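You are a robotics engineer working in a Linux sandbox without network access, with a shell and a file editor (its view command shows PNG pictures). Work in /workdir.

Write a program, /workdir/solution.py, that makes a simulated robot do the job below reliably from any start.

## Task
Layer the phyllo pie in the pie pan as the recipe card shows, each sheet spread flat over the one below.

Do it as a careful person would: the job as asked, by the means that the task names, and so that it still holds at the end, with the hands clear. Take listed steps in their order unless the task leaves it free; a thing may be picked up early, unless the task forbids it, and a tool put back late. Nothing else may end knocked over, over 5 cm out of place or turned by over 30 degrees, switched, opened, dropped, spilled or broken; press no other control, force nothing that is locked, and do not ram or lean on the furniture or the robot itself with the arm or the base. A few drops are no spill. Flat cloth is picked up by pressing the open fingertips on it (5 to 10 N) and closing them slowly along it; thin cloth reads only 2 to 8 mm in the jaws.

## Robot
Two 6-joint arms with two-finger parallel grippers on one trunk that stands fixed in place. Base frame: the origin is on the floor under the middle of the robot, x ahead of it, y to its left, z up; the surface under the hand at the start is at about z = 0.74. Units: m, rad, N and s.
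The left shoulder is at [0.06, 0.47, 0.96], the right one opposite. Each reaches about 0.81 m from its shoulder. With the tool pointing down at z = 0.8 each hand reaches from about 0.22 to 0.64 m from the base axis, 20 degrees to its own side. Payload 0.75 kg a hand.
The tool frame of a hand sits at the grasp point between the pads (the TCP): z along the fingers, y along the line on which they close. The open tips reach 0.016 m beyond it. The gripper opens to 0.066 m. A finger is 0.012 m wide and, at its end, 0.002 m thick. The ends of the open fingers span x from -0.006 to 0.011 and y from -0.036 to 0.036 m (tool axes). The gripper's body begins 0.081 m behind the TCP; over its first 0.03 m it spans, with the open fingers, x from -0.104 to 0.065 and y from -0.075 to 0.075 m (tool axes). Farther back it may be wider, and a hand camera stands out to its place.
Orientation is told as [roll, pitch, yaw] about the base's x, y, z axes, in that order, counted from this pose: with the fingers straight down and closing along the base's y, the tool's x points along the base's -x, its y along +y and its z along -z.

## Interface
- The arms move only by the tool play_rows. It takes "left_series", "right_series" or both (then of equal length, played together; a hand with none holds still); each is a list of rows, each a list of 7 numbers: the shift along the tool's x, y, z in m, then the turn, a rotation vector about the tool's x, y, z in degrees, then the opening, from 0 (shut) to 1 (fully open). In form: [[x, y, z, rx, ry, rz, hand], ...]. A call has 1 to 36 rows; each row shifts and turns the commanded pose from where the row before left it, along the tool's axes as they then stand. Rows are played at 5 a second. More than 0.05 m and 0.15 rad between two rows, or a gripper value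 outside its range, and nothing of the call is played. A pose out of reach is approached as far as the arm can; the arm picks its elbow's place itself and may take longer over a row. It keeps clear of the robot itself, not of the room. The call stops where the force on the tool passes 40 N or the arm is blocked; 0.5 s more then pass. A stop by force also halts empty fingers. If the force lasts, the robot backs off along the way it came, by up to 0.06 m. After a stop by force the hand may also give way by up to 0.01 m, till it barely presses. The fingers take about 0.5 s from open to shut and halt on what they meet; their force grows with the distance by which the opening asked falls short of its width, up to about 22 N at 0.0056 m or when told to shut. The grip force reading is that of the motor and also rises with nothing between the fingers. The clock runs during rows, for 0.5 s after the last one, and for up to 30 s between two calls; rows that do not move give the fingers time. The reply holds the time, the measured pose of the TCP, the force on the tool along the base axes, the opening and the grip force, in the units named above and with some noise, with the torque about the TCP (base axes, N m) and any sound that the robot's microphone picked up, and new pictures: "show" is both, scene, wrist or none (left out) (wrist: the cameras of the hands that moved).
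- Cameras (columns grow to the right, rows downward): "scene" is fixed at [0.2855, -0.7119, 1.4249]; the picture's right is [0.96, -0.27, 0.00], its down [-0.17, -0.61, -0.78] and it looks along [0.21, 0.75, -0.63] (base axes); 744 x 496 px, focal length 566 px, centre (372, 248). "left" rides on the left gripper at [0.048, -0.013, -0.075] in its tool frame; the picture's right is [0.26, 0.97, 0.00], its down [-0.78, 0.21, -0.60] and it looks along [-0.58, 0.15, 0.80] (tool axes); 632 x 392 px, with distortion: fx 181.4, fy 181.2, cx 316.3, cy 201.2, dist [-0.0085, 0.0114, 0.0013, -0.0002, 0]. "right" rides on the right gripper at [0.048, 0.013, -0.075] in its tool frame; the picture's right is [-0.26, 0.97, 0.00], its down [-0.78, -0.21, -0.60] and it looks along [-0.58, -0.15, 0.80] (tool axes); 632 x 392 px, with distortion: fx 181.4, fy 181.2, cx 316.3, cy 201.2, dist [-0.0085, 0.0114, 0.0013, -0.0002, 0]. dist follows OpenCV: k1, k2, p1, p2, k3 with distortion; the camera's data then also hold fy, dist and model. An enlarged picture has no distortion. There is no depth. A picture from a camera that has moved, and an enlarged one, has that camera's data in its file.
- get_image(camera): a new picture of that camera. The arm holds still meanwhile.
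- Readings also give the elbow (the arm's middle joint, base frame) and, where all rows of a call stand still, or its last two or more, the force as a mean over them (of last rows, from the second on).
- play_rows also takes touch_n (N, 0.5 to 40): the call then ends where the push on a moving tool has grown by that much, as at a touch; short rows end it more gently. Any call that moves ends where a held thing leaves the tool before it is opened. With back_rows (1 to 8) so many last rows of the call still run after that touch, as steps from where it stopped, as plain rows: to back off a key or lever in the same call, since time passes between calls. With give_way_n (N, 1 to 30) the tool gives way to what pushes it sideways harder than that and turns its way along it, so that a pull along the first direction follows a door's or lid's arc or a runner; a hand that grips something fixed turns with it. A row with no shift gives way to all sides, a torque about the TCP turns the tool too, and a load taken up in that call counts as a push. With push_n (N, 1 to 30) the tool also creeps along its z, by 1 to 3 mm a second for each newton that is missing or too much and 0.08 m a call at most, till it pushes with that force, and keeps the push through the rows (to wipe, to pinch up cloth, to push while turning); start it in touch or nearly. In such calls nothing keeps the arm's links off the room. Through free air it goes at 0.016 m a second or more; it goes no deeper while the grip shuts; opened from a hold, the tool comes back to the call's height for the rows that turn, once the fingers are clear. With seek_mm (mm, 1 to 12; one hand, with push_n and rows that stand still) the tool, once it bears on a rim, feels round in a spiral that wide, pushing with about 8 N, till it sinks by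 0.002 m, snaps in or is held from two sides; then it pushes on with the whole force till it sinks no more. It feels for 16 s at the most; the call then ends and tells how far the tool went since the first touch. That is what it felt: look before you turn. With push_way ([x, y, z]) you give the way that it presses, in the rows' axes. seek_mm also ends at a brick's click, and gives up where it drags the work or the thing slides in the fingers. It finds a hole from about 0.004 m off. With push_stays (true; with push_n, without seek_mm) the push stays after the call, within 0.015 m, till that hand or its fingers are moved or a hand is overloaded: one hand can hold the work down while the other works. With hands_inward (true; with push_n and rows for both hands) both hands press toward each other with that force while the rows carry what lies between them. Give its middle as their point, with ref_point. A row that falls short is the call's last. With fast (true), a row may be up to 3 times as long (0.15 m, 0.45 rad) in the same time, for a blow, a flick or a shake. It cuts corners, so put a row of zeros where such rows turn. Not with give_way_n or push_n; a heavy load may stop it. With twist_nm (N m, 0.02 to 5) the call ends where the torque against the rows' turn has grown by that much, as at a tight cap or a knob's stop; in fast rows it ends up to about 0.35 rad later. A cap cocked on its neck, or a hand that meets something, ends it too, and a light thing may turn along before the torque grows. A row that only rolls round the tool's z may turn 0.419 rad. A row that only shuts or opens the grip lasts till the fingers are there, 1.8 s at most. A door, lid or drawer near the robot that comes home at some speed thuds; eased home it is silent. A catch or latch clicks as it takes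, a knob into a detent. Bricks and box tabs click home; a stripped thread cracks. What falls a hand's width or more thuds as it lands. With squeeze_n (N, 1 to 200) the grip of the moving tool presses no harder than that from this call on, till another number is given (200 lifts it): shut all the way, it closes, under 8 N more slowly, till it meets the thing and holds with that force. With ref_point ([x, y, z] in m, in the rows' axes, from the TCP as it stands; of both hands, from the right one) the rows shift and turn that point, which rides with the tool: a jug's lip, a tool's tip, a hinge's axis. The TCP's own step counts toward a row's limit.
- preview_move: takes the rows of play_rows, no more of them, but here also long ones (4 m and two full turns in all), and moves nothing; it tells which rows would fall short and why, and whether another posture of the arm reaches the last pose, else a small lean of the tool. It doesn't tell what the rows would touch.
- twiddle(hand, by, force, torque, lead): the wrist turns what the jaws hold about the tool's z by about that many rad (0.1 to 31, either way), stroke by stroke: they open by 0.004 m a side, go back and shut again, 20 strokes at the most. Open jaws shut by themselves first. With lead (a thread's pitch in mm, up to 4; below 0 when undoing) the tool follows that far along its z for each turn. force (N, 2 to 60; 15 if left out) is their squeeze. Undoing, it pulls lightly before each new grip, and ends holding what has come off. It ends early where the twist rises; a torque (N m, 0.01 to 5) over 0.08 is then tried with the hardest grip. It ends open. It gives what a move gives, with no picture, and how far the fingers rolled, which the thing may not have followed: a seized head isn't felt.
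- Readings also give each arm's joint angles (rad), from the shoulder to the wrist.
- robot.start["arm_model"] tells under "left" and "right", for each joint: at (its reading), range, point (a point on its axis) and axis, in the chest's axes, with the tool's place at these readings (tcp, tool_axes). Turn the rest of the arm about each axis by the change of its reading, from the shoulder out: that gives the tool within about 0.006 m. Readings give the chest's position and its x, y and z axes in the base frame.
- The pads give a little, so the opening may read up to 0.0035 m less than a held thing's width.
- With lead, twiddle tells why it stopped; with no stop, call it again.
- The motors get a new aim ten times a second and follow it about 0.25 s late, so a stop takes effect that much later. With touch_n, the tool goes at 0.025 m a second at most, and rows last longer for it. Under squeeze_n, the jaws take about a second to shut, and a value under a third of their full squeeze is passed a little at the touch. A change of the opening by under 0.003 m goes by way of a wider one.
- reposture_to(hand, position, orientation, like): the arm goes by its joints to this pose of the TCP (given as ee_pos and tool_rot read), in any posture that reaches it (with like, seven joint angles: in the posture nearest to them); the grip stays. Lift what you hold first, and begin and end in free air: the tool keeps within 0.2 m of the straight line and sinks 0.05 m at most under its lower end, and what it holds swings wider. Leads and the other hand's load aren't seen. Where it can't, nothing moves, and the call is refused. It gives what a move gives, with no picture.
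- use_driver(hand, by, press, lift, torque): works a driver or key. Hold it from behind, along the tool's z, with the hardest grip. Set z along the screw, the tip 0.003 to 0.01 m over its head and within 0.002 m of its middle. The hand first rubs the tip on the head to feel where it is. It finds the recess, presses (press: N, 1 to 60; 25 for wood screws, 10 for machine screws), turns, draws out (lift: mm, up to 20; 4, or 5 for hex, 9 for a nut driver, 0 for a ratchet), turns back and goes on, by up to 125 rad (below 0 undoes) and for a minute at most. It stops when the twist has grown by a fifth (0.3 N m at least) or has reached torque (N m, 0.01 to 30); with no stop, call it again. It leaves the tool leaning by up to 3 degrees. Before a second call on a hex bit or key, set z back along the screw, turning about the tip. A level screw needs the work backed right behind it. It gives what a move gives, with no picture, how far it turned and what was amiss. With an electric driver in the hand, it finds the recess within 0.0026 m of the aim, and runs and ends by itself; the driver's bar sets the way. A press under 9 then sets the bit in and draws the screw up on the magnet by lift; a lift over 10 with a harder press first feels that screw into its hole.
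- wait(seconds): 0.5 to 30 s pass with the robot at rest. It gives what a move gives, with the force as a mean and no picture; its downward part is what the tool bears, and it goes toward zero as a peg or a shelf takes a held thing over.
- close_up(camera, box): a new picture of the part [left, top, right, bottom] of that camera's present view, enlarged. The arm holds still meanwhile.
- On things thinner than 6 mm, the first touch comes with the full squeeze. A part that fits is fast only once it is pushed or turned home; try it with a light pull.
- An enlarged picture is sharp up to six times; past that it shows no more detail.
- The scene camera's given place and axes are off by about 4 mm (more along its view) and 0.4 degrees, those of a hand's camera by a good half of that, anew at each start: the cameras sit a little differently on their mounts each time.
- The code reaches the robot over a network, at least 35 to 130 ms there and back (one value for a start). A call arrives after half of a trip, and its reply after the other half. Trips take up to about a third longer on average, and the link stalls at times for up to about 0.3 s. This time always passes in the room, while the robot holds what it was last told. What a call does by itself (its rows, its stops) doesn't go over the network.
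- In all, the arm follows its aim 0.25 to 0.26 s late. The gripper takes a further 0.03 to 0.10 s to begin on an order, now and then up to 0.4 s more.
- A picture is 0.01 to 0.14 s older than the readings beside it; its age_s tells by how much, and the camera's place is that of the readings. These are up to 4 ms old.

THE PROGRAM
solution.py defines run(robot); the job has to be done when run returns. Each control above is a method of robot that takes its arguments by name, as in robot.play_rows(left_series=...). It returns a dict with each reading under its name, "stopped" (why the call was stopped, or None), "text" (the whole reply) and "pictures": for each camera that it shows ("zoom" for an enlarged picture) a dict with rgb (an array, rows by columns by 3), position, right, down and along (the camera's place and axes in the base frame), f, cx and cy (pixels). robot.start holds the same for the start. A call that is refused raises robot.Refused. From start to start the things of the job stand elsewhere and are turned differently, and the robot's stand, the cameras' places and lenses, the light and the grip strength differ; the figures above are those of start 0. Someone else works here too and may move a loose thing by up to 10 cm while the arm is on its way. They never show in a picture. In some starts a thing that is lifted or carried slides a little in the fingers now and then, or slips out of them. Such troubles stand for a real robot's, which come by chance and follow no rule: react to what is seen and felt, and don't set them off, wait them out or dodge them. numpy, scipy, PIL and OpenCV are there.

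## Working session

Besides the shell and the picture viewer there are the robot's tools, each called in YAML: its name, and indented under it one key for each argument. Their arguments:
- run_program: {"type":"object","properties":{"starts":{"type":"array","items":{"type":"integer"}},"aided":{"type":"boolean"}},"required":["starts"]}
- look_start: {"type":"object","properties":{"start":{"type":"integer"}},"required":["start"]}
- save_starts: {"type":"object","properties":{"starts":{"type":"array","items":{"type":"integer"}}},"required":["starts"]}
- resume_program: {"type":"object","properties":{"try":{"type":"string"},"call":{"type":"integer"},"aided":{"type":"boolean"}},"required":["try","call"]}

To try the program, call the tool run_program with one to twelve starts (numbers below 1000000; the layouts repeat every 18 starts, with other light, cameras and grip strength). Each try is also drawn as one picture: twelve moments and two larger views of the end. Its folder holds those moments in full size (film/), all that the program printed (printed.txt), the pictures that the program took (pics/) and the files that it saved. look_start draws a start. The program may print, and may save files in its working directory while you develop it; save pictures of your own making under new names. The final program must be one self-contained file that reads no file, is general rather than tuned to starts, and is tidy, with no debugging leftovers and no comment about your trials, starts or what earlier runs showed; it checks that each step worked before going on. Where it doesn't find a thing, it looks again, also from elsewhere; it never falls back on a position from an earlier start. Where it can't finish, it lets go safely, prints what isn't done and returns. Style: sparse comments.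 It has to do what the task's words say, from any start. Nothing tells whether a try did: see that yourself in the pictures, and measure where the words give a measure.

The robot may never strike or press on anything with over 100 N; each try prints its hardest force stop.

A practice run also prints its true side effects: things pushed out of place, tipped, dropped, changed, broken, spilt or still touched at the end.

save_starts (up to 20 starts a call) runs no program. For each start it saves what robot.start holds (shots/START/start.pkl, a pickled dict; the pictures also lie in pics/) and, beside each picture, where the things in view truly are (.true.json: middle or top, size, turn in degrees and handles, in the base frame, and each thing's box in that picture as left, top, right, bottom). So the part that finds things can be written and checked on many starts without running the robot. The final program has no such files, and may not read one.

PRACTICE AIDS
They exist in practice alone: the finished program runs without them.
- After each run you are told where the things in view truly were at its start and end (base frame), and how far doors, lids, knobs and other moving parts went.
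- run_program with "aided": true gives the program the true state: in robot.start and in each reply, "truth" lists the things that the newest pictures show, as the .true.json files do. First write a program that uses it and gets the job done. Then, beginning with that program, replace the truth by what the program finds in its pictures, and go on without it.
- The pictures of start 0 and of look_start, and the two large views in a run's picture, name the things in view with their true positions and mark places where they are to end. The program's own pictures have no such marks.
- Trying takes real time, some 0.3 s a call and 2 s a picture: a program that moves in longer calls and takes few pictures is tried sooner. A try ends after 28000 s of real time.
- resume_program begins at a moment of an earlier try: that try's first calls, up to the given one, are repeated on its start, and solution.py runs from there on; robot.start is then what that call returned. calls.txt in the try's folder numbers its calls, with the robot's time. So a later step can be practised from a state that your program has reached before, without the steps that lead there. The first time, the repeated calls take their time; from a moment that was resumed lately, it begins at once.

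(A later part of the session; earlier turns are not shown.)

View /tmp/m.png

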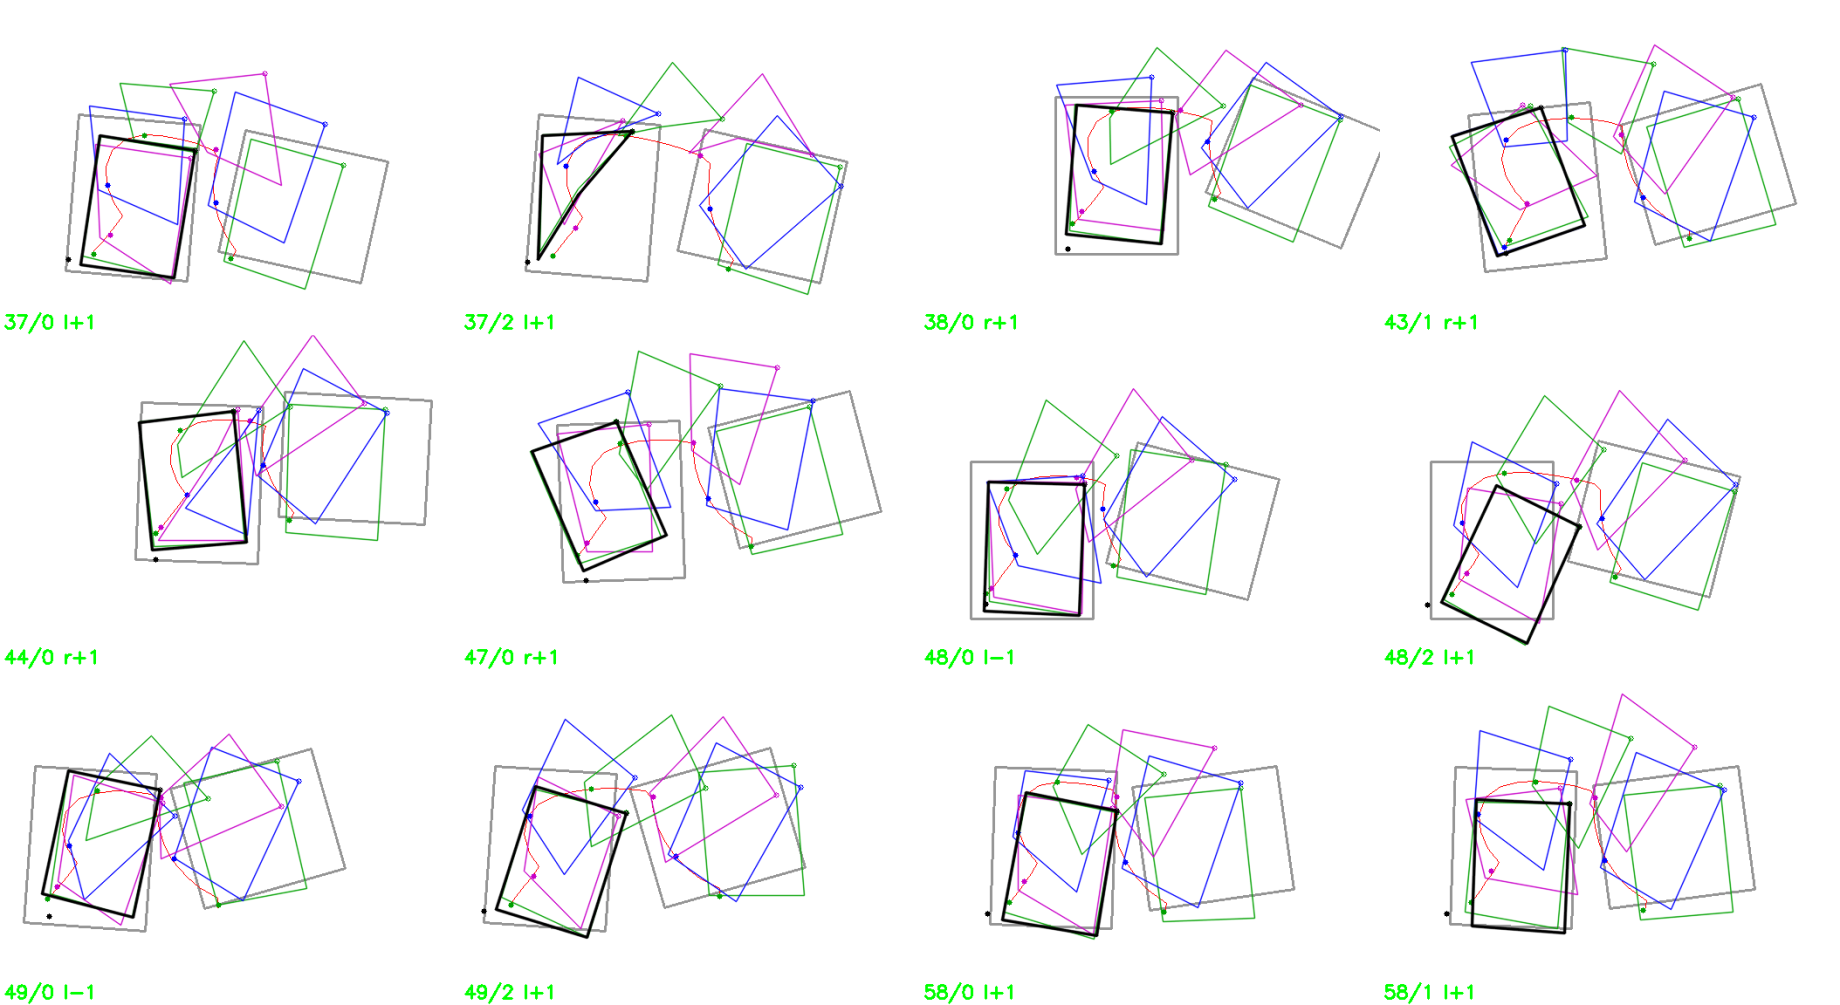

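```bash
cd /workdir && ls && wc -l src/*.py dev/*.py && cat src/a_core.py
```

```text
__pycache__
dev
final.py
pics
runs
shots
solution.py
src
start0
tab.py
   234 src/a_core.py
   347 src/b_see.py
   159 src/c_plan.py
   215 src/d_main.py
    19 dev/aid.py
    31 dev/dbg.py
    27 dev/dr.py
    17 dev/ds.py
    35 dev/e1.py
    14 dev/e10.py
    44 dev/e11.py
    38 dev/e12.py
    29 dev/e13.py
    43 dev/e14.py
    47 dev/e15.py
    26 dev/e16.py
    26 dev/e2.py
    18 dev/e3.py
    39 dev/e4.py
    27 dev/e5.py
    19 dev/e6.py
    26 dev/e7.py
    21 dev/e8.py
    24 dev/e9.py
    84 dev/hook.py
   120 dev/lib0.py
   187 dev/lib1.py
    44 dev/lib2.py
    66 dev/lib3.py
    52 dev/m1.py
    19 dev/mont.py
    33 dev/off.py
    14 dev/ortho.py
    25 dev/ov.py
     4 dev/res.py
    26 dev/s1.py
    16 dev/t1.py
    12 dev/t10.py
     9 dev/t11.py
    15 dev/t12.py
    24 dev/t2.py
    13 dev/t3.py
    12 dev/t4.py
    18 dev/t5.py
    12 dev/t6.py
    19 dev/t7.py
    10 dev/t8.py
    23 dev/t9.py
     7 dev/truth.py
  2389 total
"""Layers the phyllo pie: each sheet is taken by a corner and drawn into the pan."""
from collections import namedtuple
from itertools import permutations, product

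import cv2
import numpy as np
from scipy.ndimage import gaussian_filter1d, maximum_filter, maximum_filter1d, minimum_filter1d
from scipy.optimize import least_squares
from scipy.spatial.transform import Rotation

rad, norm = np.radians, np.linalg.norm
UP = np.array([0., 0., 1.])
POINT_DOWN = np.diag([-1., 1., -1.])

TABLE, RIM, PAN_FLOOR, BOARD_TOP = 0.74, 0.764, 0.744, 0.77
PAN, BOARD, SHEET = (0.29, 0.225), (0.23, 0.27), (0.242, 0.178)
SIZES = {'pan': (0.284, 0.219, RIM - TABLE), 'board': (*BOARD, 0.015), 'sheet': (*SHEET, 0.001), 'mat': (0.2, 0.2, 0.008),
         'butter': (0.034, 0.034, 0.010), 'feta': (0.078, 0.046, 0.011)}
RECIPE = ('sheet', 'butter', 'sheet', 'feta', 'sheet')

SHOULDER = {'left': np.array([0.06, 0.47, 0.96]), 'right': np.array([0.06, -0.47, 0.96])}
SIDE = {'left': 1, 'right': -1}
UPPER_ARM, FOREARM, WRIST, ELBOW_SET = 0.3059, 0.300, 0.1997, 0.197
JAW, TIP = 0.066, 0.016
STAND_FRONT, STAND_TOP = 0.172, 0.83


# ---------------------------------------------------------------- geometry

def turn(vector):
    return Rotation.from_rotvec(vector).as_matrix()


def turn_of(R):
    return Rotation.from_matrix(R).as_rotvec()


def yawed(angle):
    return turn(angle * UP)


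def unit(v):
    return v / norm(v, axis=-1, keepdims=True)


def dot(a, b):
    return (a * b).sum(-1)


def wrap(angle, period=2 * np.pi):
    return (angle + period / 2) % period - period / 2


def pointing(azimuth, pitch=0.):
    azimuth, pitch = np.broadcast_arrays(azimuth, pitch)
    return np.stack([np.cos(pitch) * np.cos(azimuth), np.cos(pitch) * np.sin(azimuth), -np.sin(pitch)], -1)


def frame(z, y):
    """Tool axes with this z, closing as nearly as possible along y."""
    y = unit(y - z * dot(y, z)[..., None])
    return np.stack([np.cross(y, z), y, z], -1)


def facing(azimuth, pitch):
    """Tool axes with the fingertips level with each other."""
    return frame(pointing(azimuth, pitch), pointing(np.asarray(azimuth) + np.pi / 2))


def place(pose, points, z=0.):
    """Points given in the frame of a thing at pose (x, y, yaw), in the base frame."""
    points = np.asarray(points, float)
    if points.shape[-1] == 2:
        points = np.concatenate([points, np.zeros_like(points[..., :1])], -1)
    return points @ yawed(pose[2]).T + [pose[0], pose[1], z]


def local(pose, points):
    return (points - np.array([pose[0], pose[1], 0.])) @ yawed(pose[2])


def within(pose, size, points, margin=0.):
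    q = np.abs(local(pose, points))
    return (q[..., 0] < size[0] / 2 + margin) & (q[..., 1] < size[1] / 2 + margin)


def joints(side, p, R):
    """Joint angles (shoulder to wrist) and the wrist's distance from the shoulder."""
    d = p - WRIST * R[..., 2] - SHOULDER[side]
    far = norm(d, axis=-1)
    r = np.clip(far, 0.05, UPPER_ARM + FOREARM - 1e-4)
    azimuth, polar = np.arctan2(d[..., 1], d[..., 0]), np.arccos(d[..., 2] / far)
    upper = polar - np.arccos((UPPER_ARM ** 2 + r * r - FOREARM ** 2) / (2 * UPPER_ARM * r))
    fore = polar + np.arccos((FOREARM ** 2 + r * r - UPPER_ARM ** 2) / (2 * FOREARM * r))
    M = np.swapaxes(facing(azimuth, fore - np.pi / 2), -1, -2) @ R
    s, q2 = -SIDE[side], upper - ELBOW_SET
    return np.stack([s * azimuth, q2, fore - q2, s * np.arctan2(M[..., 1, 2], M[..., 0, 2]),
                     np.arccos(np.clip(M[..., 2, 2], -1, 1)), s * np.arctan2(M[..., 2, 1], -M[..., 2, 0])], -1), far


def strain(side, p, R):
    """How far a pose lies beyond the arm's comfortable range; zero inside it."""
    q, far = joints(side, p, R)
    q = np.degrees(q)
    over = [(far - 0.592) / 0.005, (0.2 - far) / 0.01, (q[..., 1] - 66) / 3, (12 - q[..., 4]) / 4,
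            (q[..., 4] - 119) / 3, (abs(q[..., 3]) - 150) / 8, (abs(q[..., 5]) - 160) / 5]
    return np.clip(over, 0, None).sum(0)


def reachable(side, p, R, limit=0.598):
    d = p - WRIST * R[:, 2] - SHOULDER[side]
    bend = np.arccos(d[2] / norm(d)) - ELBOW_SET - rad(68.5)
    limit = min(limit, (UPPER_ARM + FOREARM) * np.cos(max(bend, 0.)))
    return p - unit(d) * max(0., norm(d) - limit)


def shell(*spans):
    axes = [np.linspace(a, b, int((b - a) / 0.018) + 2) for a, b in spans]
    grid = np.stack(np.meshgrid(*axes), -1).reshape(-1, 3)
    return grid[((grid == grid.min(0)) | (grid == grid.max(0))).any(1)]


PALM = np.vstack([shell((-.02, .02), (-.075, .075), (-.1, -.071)), shell((.03, .064), (-.024, .024), (-.094, -.071)),
                  shell((-.116, -.03), (-.025, .025), (-.138, -.093)), shell((-.03, .03), (-.03, .03), (-.22, -.1))])


def hand_points(width):
    fingers = [(a * min(.006 + .33 * t, .027), b * (width / 2 + c * min(.002 + .42 * t, .026)), TIP - t)
               for t in np.linspace(0, .085, 11) for a in (-1, 1) for b in (-1, 1) for c in (0, 1)]
    return np.vstack([PALM, fingers])


# ---------------------------------------------------------------- arms

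class Arm:
    """Moves one hand through poses, making up for the sag and friction of its joints."""

    def __init__(self, robot, side):
        self.robot, self.side, self.reply = robot, side, robot.start
        self.opening = min(1., self.width / JAW)
        self.shift, self.twist, self.white = np.zeros(3), np.eye(3), None
        self.resync()

    @property
    def width(self):
        return self.reply[self.side + '_width']

    def reading(self):
        R = Rotation.from_euler('xyz', self.reply[self.side + '_tool_rot']).as_matrix() @ POINT_DOWN
        return np.array(self.reply[self.side + '_ee_pos'], float), R

    def pose(self):
        p, R = self.reading()
        return p + self.shift, R @ self.twist

    def true_goal(self):
        return self.goal[0] + self.shift, self.goal[1] @ self.twist

    def resync(self):
        self.goal = self.command = self.reading()
        self.lift, self.trim = np.zeros(2), np.zeros(3)

    def aim(self, p, R, before, lift):
        q = joints(self.side, p, R)[0]
        shoulder, azimuth = SHOULDER[self.side], -SIDE[self.side] * q[0]
        out, axis = pointing(azimuth), pointing(azimuth - np.pi / 2)
        elbow = shoulder + UPPER_ARM * pointing(azimuth, q[1] + ELBOW_SET - np.pi / 2)
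        weight = p - 0.1 * R[:, 2]
        sag = rad([3.5 * (weight - shoulder) @ out, 3.8 * (weight - elbow) @ out]).clip(1e-3)
        lift = np.clip(lift - 8 * (q - before)[1:3] / sag, 0, 1)
        for centre, angle in ((elbow, lift[1] * sag[1]), (shoulder, lift[0] * sag[0])):
            T = turn(angle * axis)
            p, R = centre + T @ (p - centre), T @ R
        return reachable(self.side, p + self.trim, R, 0.601), R, q, lift

    def rows(self, path, step, swing):
        (p, R), (pc, Rc), opening, lift = self.goal, self.command, self.opening, self.lift
        q, out = joints(self.side, p, R)[0], []
        for p1, R1, *rest in path:
            R1 = R1 @ self.twist.T
            p1 = reachable(self.side, p1 - self.shift, R1)
            opening1, change = rest[0] if rest else opening, turn_of(R.T @ R1)
            count = int(np.ceil(max(norm(p1 - p) / step, norm(change) / swing, abs(opening1 - opening) / 0.2, 1)))
            for t in np.arange(1, count + 1) / count:
                Rg = R @ turn(change * t)
                pg = reachable(self.side, p + (p1 - p) * t, Rg)
                grip = float(np.clip(opening + (opening1 - opening) * t, 0, 1))
                pn, Rn, q, lift = self.aim(pg, Rg, q, lift)
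                d, r = pn - pc, turn_of(Rc.T @ Rn)
                parts = int(np.ceil(max(norm(d) / 0.048, norm(r) / 0.145, 1e-9)))
                for _ in range(parts):
                    row = [float(x) for x in (*(Rc.T @ d / parts), *np.degrees(r / parts), grip)]
                    pc, Rc = pc + d / parts, Rc @ turn(r / parts)
                    out.append((row, (pg, Rg), (pc, Rc), lift))
            p, R, opening = p1, R1, opening1
        return out

    def play(self, rows, **options):
        self.reply = self.robot.play_rows(**{self.side + '_series': rows}, **options)

    def move(self, path, step=0.025, swing=0.11, learn=0., **options):
        """Follows (position, axes[, opening]) poses; False where the hand did not get through."""
        rows = self.rows(path, step, swing)
        for i in range(0, len(rows), 36):
            part = rows[i:i + 36]
            self.play([r[0] for r in part], **options)
            row, self.goal, self.command, self.lift = part[-1]
            self.opening = row[6]
            miss = self.reading()[0] - self.goal[0]
            if self.reply['stopped'] or norm(miss) > 0.035 or 'out of reach' in self.reply['text']:
                self.resync()
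                return False
        if learn and norm(miss) < 0.015:
            trim = self.trim - learn * miss
            self.trim = trim * min(1., 0.012 / max(norm(trim), 1e-9))
        return True

    def grip(self, opening, rows=3, **options):
        self.opening = float(opening)
        self.play([[0.] * 6 + [self.opening]] * rows, **options)

    def jump(self, p, R):
        """Goes through free air by the joints."""
        self.shift, R = np.zeros(3), R @ self.twist.T
        p = reachable(self.side, p, R)
        like = np.insert(joints(self.side, p, R)[0], 2, 0.)
        orientation = Rotation.from_matrix(R @ POINT_DOWN).as_euler('xyz')
        self.reply = self.robot.reposture_to(hand=self.side, position=p.tolist(), orientation=orientation.tolist(),
                                             like=like.tolist())
        self.resync()
        if self.reply['stopped']:
            return False
        self.goal = self.command = (p, R)
        return True
```

```bash
cd /workdir && cat src/b_see.py
```

```text
# ---------------------------------------------------------------- seeing

# The fingers' silhouettes in the left camera, in focal lengths from the picture's centre.
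SHUT_FINGERS = [[(-1.2, 1.2), (-.68, .35), (-.6, 0), (-.47, -.16), (-.3, -.13), (.03, -.23), (.52, .05), (.8, .08),
                 (.93, .38), (1.2, 1.2)]]
OPEN_FINGERS = [[(-1.8, -.38), (-1.1, -.27), (-.31, -.3), (-.3, -.22), (-.95, 1.2), (-1.8, 1.2)],
                [(.29, -.04), (.33, -.14), (1., .2), (1.4, .25), (1.8, .5), (1.8, 1.2), (.5, 1.2)]]


def sample(image, uv):
    uv = np.float32(uv - 0.5)
    flat = uv.reshape(-1, uv.shape[-2], 2)
    return cv2.remap(image, flat, None, cv2.INTER_LINEAR).reshape(uv.shape[:-1] + image.shape[2:])


def ramp(value, low, high):
    return np.clip((value - low) / (high - low), 0, 1)


def hues(rgb):
    """Brightness, redness and yellowness of colours given relative to the table's."""
    r, g, b = np.moveaxis(rgb + 0.04, -1, 0)
    return g - 0.04, np.log(r / g), np.log(g / b)


def likeness(kind, rgb):
    light, red, yellow = hues(rgb)
    if kind == 'sheet':
        return ramp(light, 1.1, 1.3) * ramp(yellow, 0.03, 0.08) * ramp(yellow, 0.38, 0.28)
    if kind == 'board':
        return ramp(red, 0.12, 0.24) * ramp(yellow, 0.6, 0.45)
    if kind == 'mat':
        return ramp(red + yellow, -0.2, -0.45)
    if kind == 'butter':
        return ramp(yellow, 0.24, 0.38) * ramp(red, 0.35, 0.25) * ramp(light, 0.3, 0.5)
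    return ramp(light, 1.1, 1.45) * ramp(yellow, 0.13, 0.07)


class View:
    """A picture, with a correction (turn about the TCP, then shift) of its camera's given place."""

    def __init__(self, picture, arm):
        self.picture, self.arm = picture, arm
        self.rgb = cv2.GaussianBlur(np.asarray(picture['rgb'], np.float32), (0, 0), 0.6)
        self.position = np.array(picture['position'], float)
        self.axes = np.array([picture[k] for k in ('right', 'down', 'along')], float)
        self.focal = np.array([picture['f'], picture.get('fy', picture['f'])])
        self.centre = np.array([picture['cx'], picture['cy']])
        self.pivot, self.tool = arm.reading()
        self.guess = np.r_[self.tool @ turn_of(arm.twist), 0, 0, 0]
        self.fix, self.doubt = self.guess + np.r_[0, 0, 0, arm.shift], np.repeat([0.04, 0.004], 3)
        free = np.ones(self.rgb.shape[:2], np.uint8)
        for finger in (SHUT_FINGERS if arm.width < 0.01 else OPEN_FINGERS):
            cv2.fillPoly(free, [np.int32(np.array(finger) * (SIDE[arm.side], 1) * self.focal + self.centre)], 0)
        self.supports = None
        self.free = cv2.erode(free, np.ones((7, 7)), borderValue=0).astype(np.float32)
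        if arm.white is None:
            rgb, seen = self.look_at(place((0.48, 0, 0), square(0.45, 0.01)[27:63], TABLE), 1.)
            arm.white = np.median(rgb[seen], 0)

    def eye(self, fix=None):
        fix = self.fix if fix is None else fix
        T = turn(fix[:3])
        return self.pivot + fix[3:] + T @ (self.position - self.pivot), self.axes @ T.T

    def project(self, points, fix=None):
        position, axes = self.eye(fix)
        d = (points - position) @ axes.T
        xy = d[..., :2] / np.maximum(d[..., 2:], 0.3 * norm(d, axis=-1, keepdims=True))
        k1, k2, p1, p2, k3 = self.picture.get('dist', (0,) * 5)
        x, y, r = xy[..., 0], xy[..., 1], dot(xy, xy)
        s = 1 + r * (k1 + r * (k2 + r * k3))
        bent = np.stack([x * s + 2 * p1 * x * y + p2 * (r + 2 * x * x),
                         y * s + p1 * (r + 2 * y * y) + 2 * p2 * x * y], -1)
        return bent * self.focal + self.centre

    def colours(self, uv, white=None):
        return sample(self.rgb, uv) / (self.arm.white if white is None else white), sample(self.free, uv) > 0.99

    def look_at(self, points, white=None):
        """Colours at these points and whether they are in sight."""
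        return self.colours(self.project(points), white)

    def correct_arm(self):
        self.arm.twist, self.arm.shift = turn(self.tool.T @ self.fix[:3]), self.fix[3:].copy()


class Shape:
    """A flat rectangular thing at pose (x, y, yaw), lying on another shape or on the table."""

    def __init__(self, kind, pose, on=None):
        self.kind, self.on, self.pose = kind, on, np.array(pose, float)
        self.size, self.thickness = np.array(SIZES[kind][:2]), SIZES[kind][2]
        self.guess, self.doubt = self.pose.copy(), np.array([0.05, 0.05, 0.3])

    def outline(self, spacing=0.005):
        points, normals = [], []
        margin = {'pan': 0.025, 'board': 0.012, 'mat': 0.012}.get(self.kind, 0.004)
        for axis in (0, 1):
            half = self.size[1 - axis] / 2 - margin
            along = np.linspace(-half, half, max(int(2 * half / spacing), 10))
            for normal in (np.eye(2)[axis], -np.eye(2)[axis]):
                points.append(normal * self.size / 2 + np.outer(along, np.eye(2)[1 - axis]))
                normals.append(np.tile(normal, (len(along), 1)))
        return np.vstack(points), np.vstack(normals)

    def underside(self, P):
        """Heights of the thing's underside at these points."""
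        flat = np.zeros(P.shape[:-1])
        if self.on is None:
            return flat + (BOARD_TOP - self.thickness if self.kind == 'board' else TABLE)
        if self.on.kind == 'pan':
            return flat + PAN_FLOOR + 0.002
        top, beyond = self.on.underside(P) + self.on.thickness, self.on.beyond
        if self.kind == 'sheet':
            return np.maximum(top - 13 * beyond(P).max(-1).clip(0) ** 2, TABLE)
        middle = beyond(place(self.pose, (0, 0)))
        corners = beyond(place(self.pose, self.size / 2 * [(1, 1), (1, -1), (-1, 1), (-1, -1)]))
        if middle.max() < 0:
            return top
        if corners.min(0).max() > -0.002:
            return flat + TABLE
        edge = middle.argmax()
        return top - self.on.thickness * beyond(P)[..., edge] / corners[:, edge].max()

    def beyond(self, P):
        return abs(local(self.pose, P)[..., :2]) - self.size / 2

    def rim(self, eye):
        """Points of the outline as seen from eye, in the thing's own frame, and their outward normals."""
        points, normals = self.outline()
        P = place(self.pose, points)
        side_shows = dot(place((0, 0, self.pose[2]), normals), eye - P) > 0
        return np.c_[points, self.underside(P) + self.thickness * ~(side_shows & (self.kind in SOLID_COLOURED))], normals


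SOLID_COLOURED = ('board', 'mat', 'butter')


def wall_shows(P, outward, eye):
    return dot(outward, eye - P) < 0.2 * (eye[2] - RIM)


def edge_strength(kind, rgb):
    """How much each place along outward colour profiles looks like that thing's edge."""
    light, red, yellow = hues(rgb)
    if kind == 'pan':
        return 5 * gaussian_filter1d(light, 1.5, order=1) * ramp(gaussian_filter1d(light, 1.5), 1.1, 0.9)
    light = light / (light.mean(-1, keepdims=True) + 0.1)
    tint = {'board': red, 'mat': -(red + yellow) / 2, 'butter': yellow / 2}.get(kind, light)
    return -5 * gaussian_filter1d(tint, 2., order=1)


def match(view, shape, covers, reach):
    """Finds the shape's edges within reach pixels of where they are expected."""
    eye = view.eye()[0]
    points, normals = shape.rim(eye)
    P, normals = place(shape.pose, points), place((0, 0, shape.pose[2]), normals)
    uv = view.project(P)
    along = view.project(P + 1e-3 * np.cross(UP, normals)) - uv
    across = unit(along[:, ::-1] * (1, -1) + 1e-9)
    across *= np.sign(dot(across, view.project(P + 1e-3 * normals) - uv))[:, None]
    offsets = np.arange(-reach - 2, reach + 2.1, 0.5)
    rgb, seen = view.colours(uv[:, None] + offsets[:, None] * across[:, None])
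    seen = minimum_filter1d(seen, 7)
    shown = seen[:, len(offsets) // 2] & (norm(along, axis=1) > 0.1)
    if shape.kind == 'pan':
        shown &= wall_shows(P, normals, eye)
    if shape.kind == 'sheet':
        shown &= points[:, 1] > -SHEET[1] / 2 + 1e-3
    for cover in covers:
        through = P + (eye - P) * ((cover.underside(P) - P[:, 2]) / (eye[2] - P[:, 2]))[:, None]
        shown &= cover.beyond(through).max(-1) > 0.003
    strength = edge_strength(shape.kind, rgb) * seen
    best = 4 + (strength * np.exp(-0.5 * (offsets / (1.5 * reach)) ** 2))[:, 4:-4].argmax(1)
    low, peak, high = (strength[np.arange(len(best)), best + i] for i in (-1, 0, 1))
    found = shown & (peak > 0.05) & (peak >= np.maximum(low, high))
    offset = offsets[best] + 0.25 * (high - low) / np.maximum(2 * peak - low - high, 1e-6)
    return points[found], across[found], (dot(uv, across) + offset)[found], shown.sum()


def fit(views, shapes, reaches):
    """Adjusts cameras and shapes until the outlines lie on the pictures' edges; notes each shape's support."""
    parts = views + shapes
    guess, doubt = (np.concatenate([getattr(part, k) for part in parts]) for k in ('guess', 'doubt'))
    x = (np.concatenate([v.fix for v in views] + [s.pose for s in shapes]) - guess) / doubt

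    def unpack(x):
        fixes, poses = np.split(guess + x * doubt, [6 * len(views)])
        return fixes.reshape(-1, 6), poses.reshape(-1, 3)

    def misses(x):
        fixes, poses = unpack(x)
        return [dot(views[i].project(place(poses[j], points), fixes[i]), across) - target
                for i, j, points, across, target, _ in matches]

    for reach in reaches:
        matches = [(i, j, *match(view, shape, [s for s in shapes if s.on is shape],
                                 reach if view.supports is None else min(reach, 4)))
                   for i, view in enumerate(views) for j, shape in enumerate(shapes)]
        for scale in np.maximum(0.7, reach * np.array([0.5, 0.25, 0.12])):
            weight = 0.3 / np.sqrt(1 + (np.concatenate(misses(x)) / scale) ** 2)
            x = least_squares(lambda y: np.r_[weight * np.concatenate(misses(y)), y], x, max_nfev=2).x
        for view, fix in zip(views, unpack(x)[0]):
            view.fix = fix
        for shape, pose in zip(shapes, unpack(x)[1]):
            shape.pose = pose
    hits, shown = np.zeros((2, len(views), len(shapes)))
    for (i, j, *_, count), miss in zip(matches, misses(x)):
        hits[i, j], shown[i, j] = (abs(miss) < 2).sum(), count
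    for view, supports in zip(views, hits / (shown + 5)):
        view.supports = supports
    for shape, support in zip(shapes, hits.sum(0) / (shown.sum(0) + 5)):
        shape.support = support


def square(half, cell):
    steps = np.arange(-half, half, cell) + cell / 2
    return np.stack(np.meshgrid(steps, steps, indexing='ij'), -1)


def mean_over(image, size, cell):
    return cv2.blur(np.float32(image), tuple(int(s / cell / 2) * 2 + 1 for s in size[::-1]),
                    borderType=cv2.BORDER_REPLICATE)


def patch_score(views, kind, P, cell):
    """How well a rectangle around each point has the thing's colour while its surroundings do not."""
    size, scores = np.array(SIZES[kind][:2]), []
    outer = size + size[1] / 3
    share = size.prod() / outer.prod()
    for view in views:
        rgb, seen = view.look_at(P)
        mask, sure = likeness(kind, rgb) * seen, 1.
        if kind == 'board':
            mask, sure = np.maximum(mask, likeness('sheet', rgb)), ramp(mean_over(mask, size, cell), -0.02, 0.03)
        mask = np.where(seen, mask, 0.4)
        inside = mean_over(mask, size, cell)
        scores.append(sure * (inside - 0.7 * (mean_over(mask, outer, cell) - share * inside) / (1 - share)))
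    return np.max(scores, 0)


def outline_score(views, kind, P, cell):
    """How well all four edges of the thing show around each point."""
    sights, size, total = [(view.eye()[0], *view.look_at(P)) for view in views], SIZES[kind], 1.
    for axis, sign in product((0, 1), (1, -1)):
        edges, weights = 0.03, 0.1
        for eye, rgb, seen in sights:
            light, red, yellow = hues(rgb)
            seen = minimum_filter1d(seen, 5, axis)
            if kind == 'pan':
                inside = np.roll(light, 2 * sign, axis)
                edge = ramp(light / (inside + 0.01), 1.05, 1.25) * ramp(inside, 1., 0.8) * (abs(red + yellow) < 0.25)
                edge = maximum_filter1d(edge, 3, axis)
                seen &= wall_shows(P, sign * unit(P.take(1, axis) - P.take(0, axis))[0], eye)
            else:
                tint = yellow if kind == 'butter' else np.log(light + 0.05) * (yellow < 0.2) - 3 * (yellow >= 0.2)
                edge = sum(share * ramp(np.roll(tint, k * sign, axis) - np.roll(tint, -k * sign, axis), 0.05, 0.35)
                           for k, share in ((3, 0.7), (1, 0.3)))
            edges, weights = edges + edge * seen, weights + seen
        line = mean_over(edges / weights, np.roll((cell, 0.8 * size[1 - axis]), axis), cell)
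        total = total * np.roll(line, -sign * round(size[axis] / 2 / cell), axis).clip(0.02)
    return total ** 0.25


def search(score_of, views, kind, z, centre, half, cell, yaws, avoid=()):
    """Places where a thing of this kind seems to lie, as (score, pose), best first."""
    found, width = [], SIZES[kind][1]
    for yaw in rad(yaws):
        P = place((*centre[:2], yaw), square(half, cell), z)
        score = score_of(views, kind, P, cell)
        score[(P[..., 0] < 0.22) | (P[..., 0] > 0.76)] = 0
        for shape in avoid:
            score[shape.beyond(P).max(-1) < 0.3 * width] = 0
        peaks = np.argwhere((score == maximum_filter(score, 9)) & (score > 0.25))
        found += [(float(score[i, j]), np.r_[P[i, j, :2], yaw]) for i, j in peaks]
    best = []
    for score, pose in sorted(found, key=lambda f: -f[0]):
        if all(norm(pose[:2] - other[:2]) > 0.9 * width for _, other in best):
            best.append((score, pose))
    return best


def find_room(views):
    """Board, mat and pan, with the cameras' places corrected on them; None if one is not seen."""
    found = [search(patch_score, views, 'board', BOARD_TOP, (0.48, -0.2), 0.42, 0.006, range(-36, 37, 6)),
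             search(patch_score, views, 'mat', TABLE, (0.48, 0.3), 0.4, 0.006, range(-45, 45, 6))]
    if not all(found):
        return None
    shapes = [Shape(kind, best[0][1]) for kind, best in zip(('board', 'mat'), found)]
    fit(views, shapes, (25, 14, 8, 4))
    for score, pose in search(outline_score, views, 'pan', RIM, (0.48, 0.05), 0.4, 0.003, range(-21, 22, 3), shapes)[:1]:
        shapes.append(Shape('pan', pose))
        fit(views, shapes, (4, 4, 3))
        if score > 0.42 and min(shape.support for shape in shapes) > 0.3:
            return shapes


def coverage(views, kind, P):
    """How much each of these points looks like that kind of thing; nan where no camera sees it."""
    sights = [view.look_at(P) for view in views]
    count = sum(seen.astype(float) for _, seen in sights)
    return sum(likeness(kind, rgb) * seen for rgb, seen in sights) / np.where(count, count, np.nan)


def find_top_sheet(views, board):
    """The uppermost sheet of the shingled pile, which is the leftmost."""
    grid = square(0.16, 0.002)[50:110]
    covered = np.nan_to_num(coverage(views[-1:], 'sheet', place(board.pose, grid, BOARD_TOP))).mean(0) > 0.5
    if covered.sum() * 0.002 < 0.7 * SHEET[1]:
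        return None
    middle = place(board.pose, (-0.019, grid[0, covered, 1].max() - SHEET[1] / 2))
    return Shape('sheet', (*middle[:2], board.pose[2]), board)


def filling_near(view, kind, centre, distance):
    """The (score, pose) of a filling of this kind within that distance of centre."""
    yaws = range(0, 90 if kind == 'butter' else 180, 6)
    found = search(outline_score, [view], kind, TABLE + 0.013, centre, distance + 0.05, 0.0015, yaws)
    return next((f for f in found if norm(f[1][:2] - centre[:2]) < distance and f[0] > 0.45), None)


def find_fillings(view, kind, mat, avoid):
    """Fillings of this kind on the mat or the table, surest first."""
    rough = search(patch_score, [view], kind, TABLE + 0.013, (0.48, 0.3), 0.42, 0.004, (0, 45, 90, 135), avoid)
    found = filter(None, (filling_near(view, kind, pose, 0.025) for _, pose in rough[:8]))
    fillings = []
    for score, pose in sorted(found, key=lambda f: -f[0]):
        if all(norm(pose[:2] - other.pose[:2]) > 0.03 for other in fillings):
            fillings.append(Shape(kind, pose, mat))
            fillings[-1].score = score
    return fillings


def stands_out(views, kind, pose, z):
    """How much yellower (butter) or whiter (feta) than the dough around it the place near pose is."""
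    best = 0.
    for view in views:
        rgb, seen = view.look_at(place(pose, square(0.08, 0.002), z))
        tint = hues(rgb)[2]
        dough = seen & (hues(rgb)[0] > 1.1)
        if dough.mean() > 0.5:
            tint = np.where(dough, tint - np.median(tint[dough]), 0) * (1 if kind == 'butter' else -1)
            best = max(best, mean_over(tint, 0.7 * np.array(SIZES[kind][:2]), 0.002)[28:52, 28:52].max())
    return best
```

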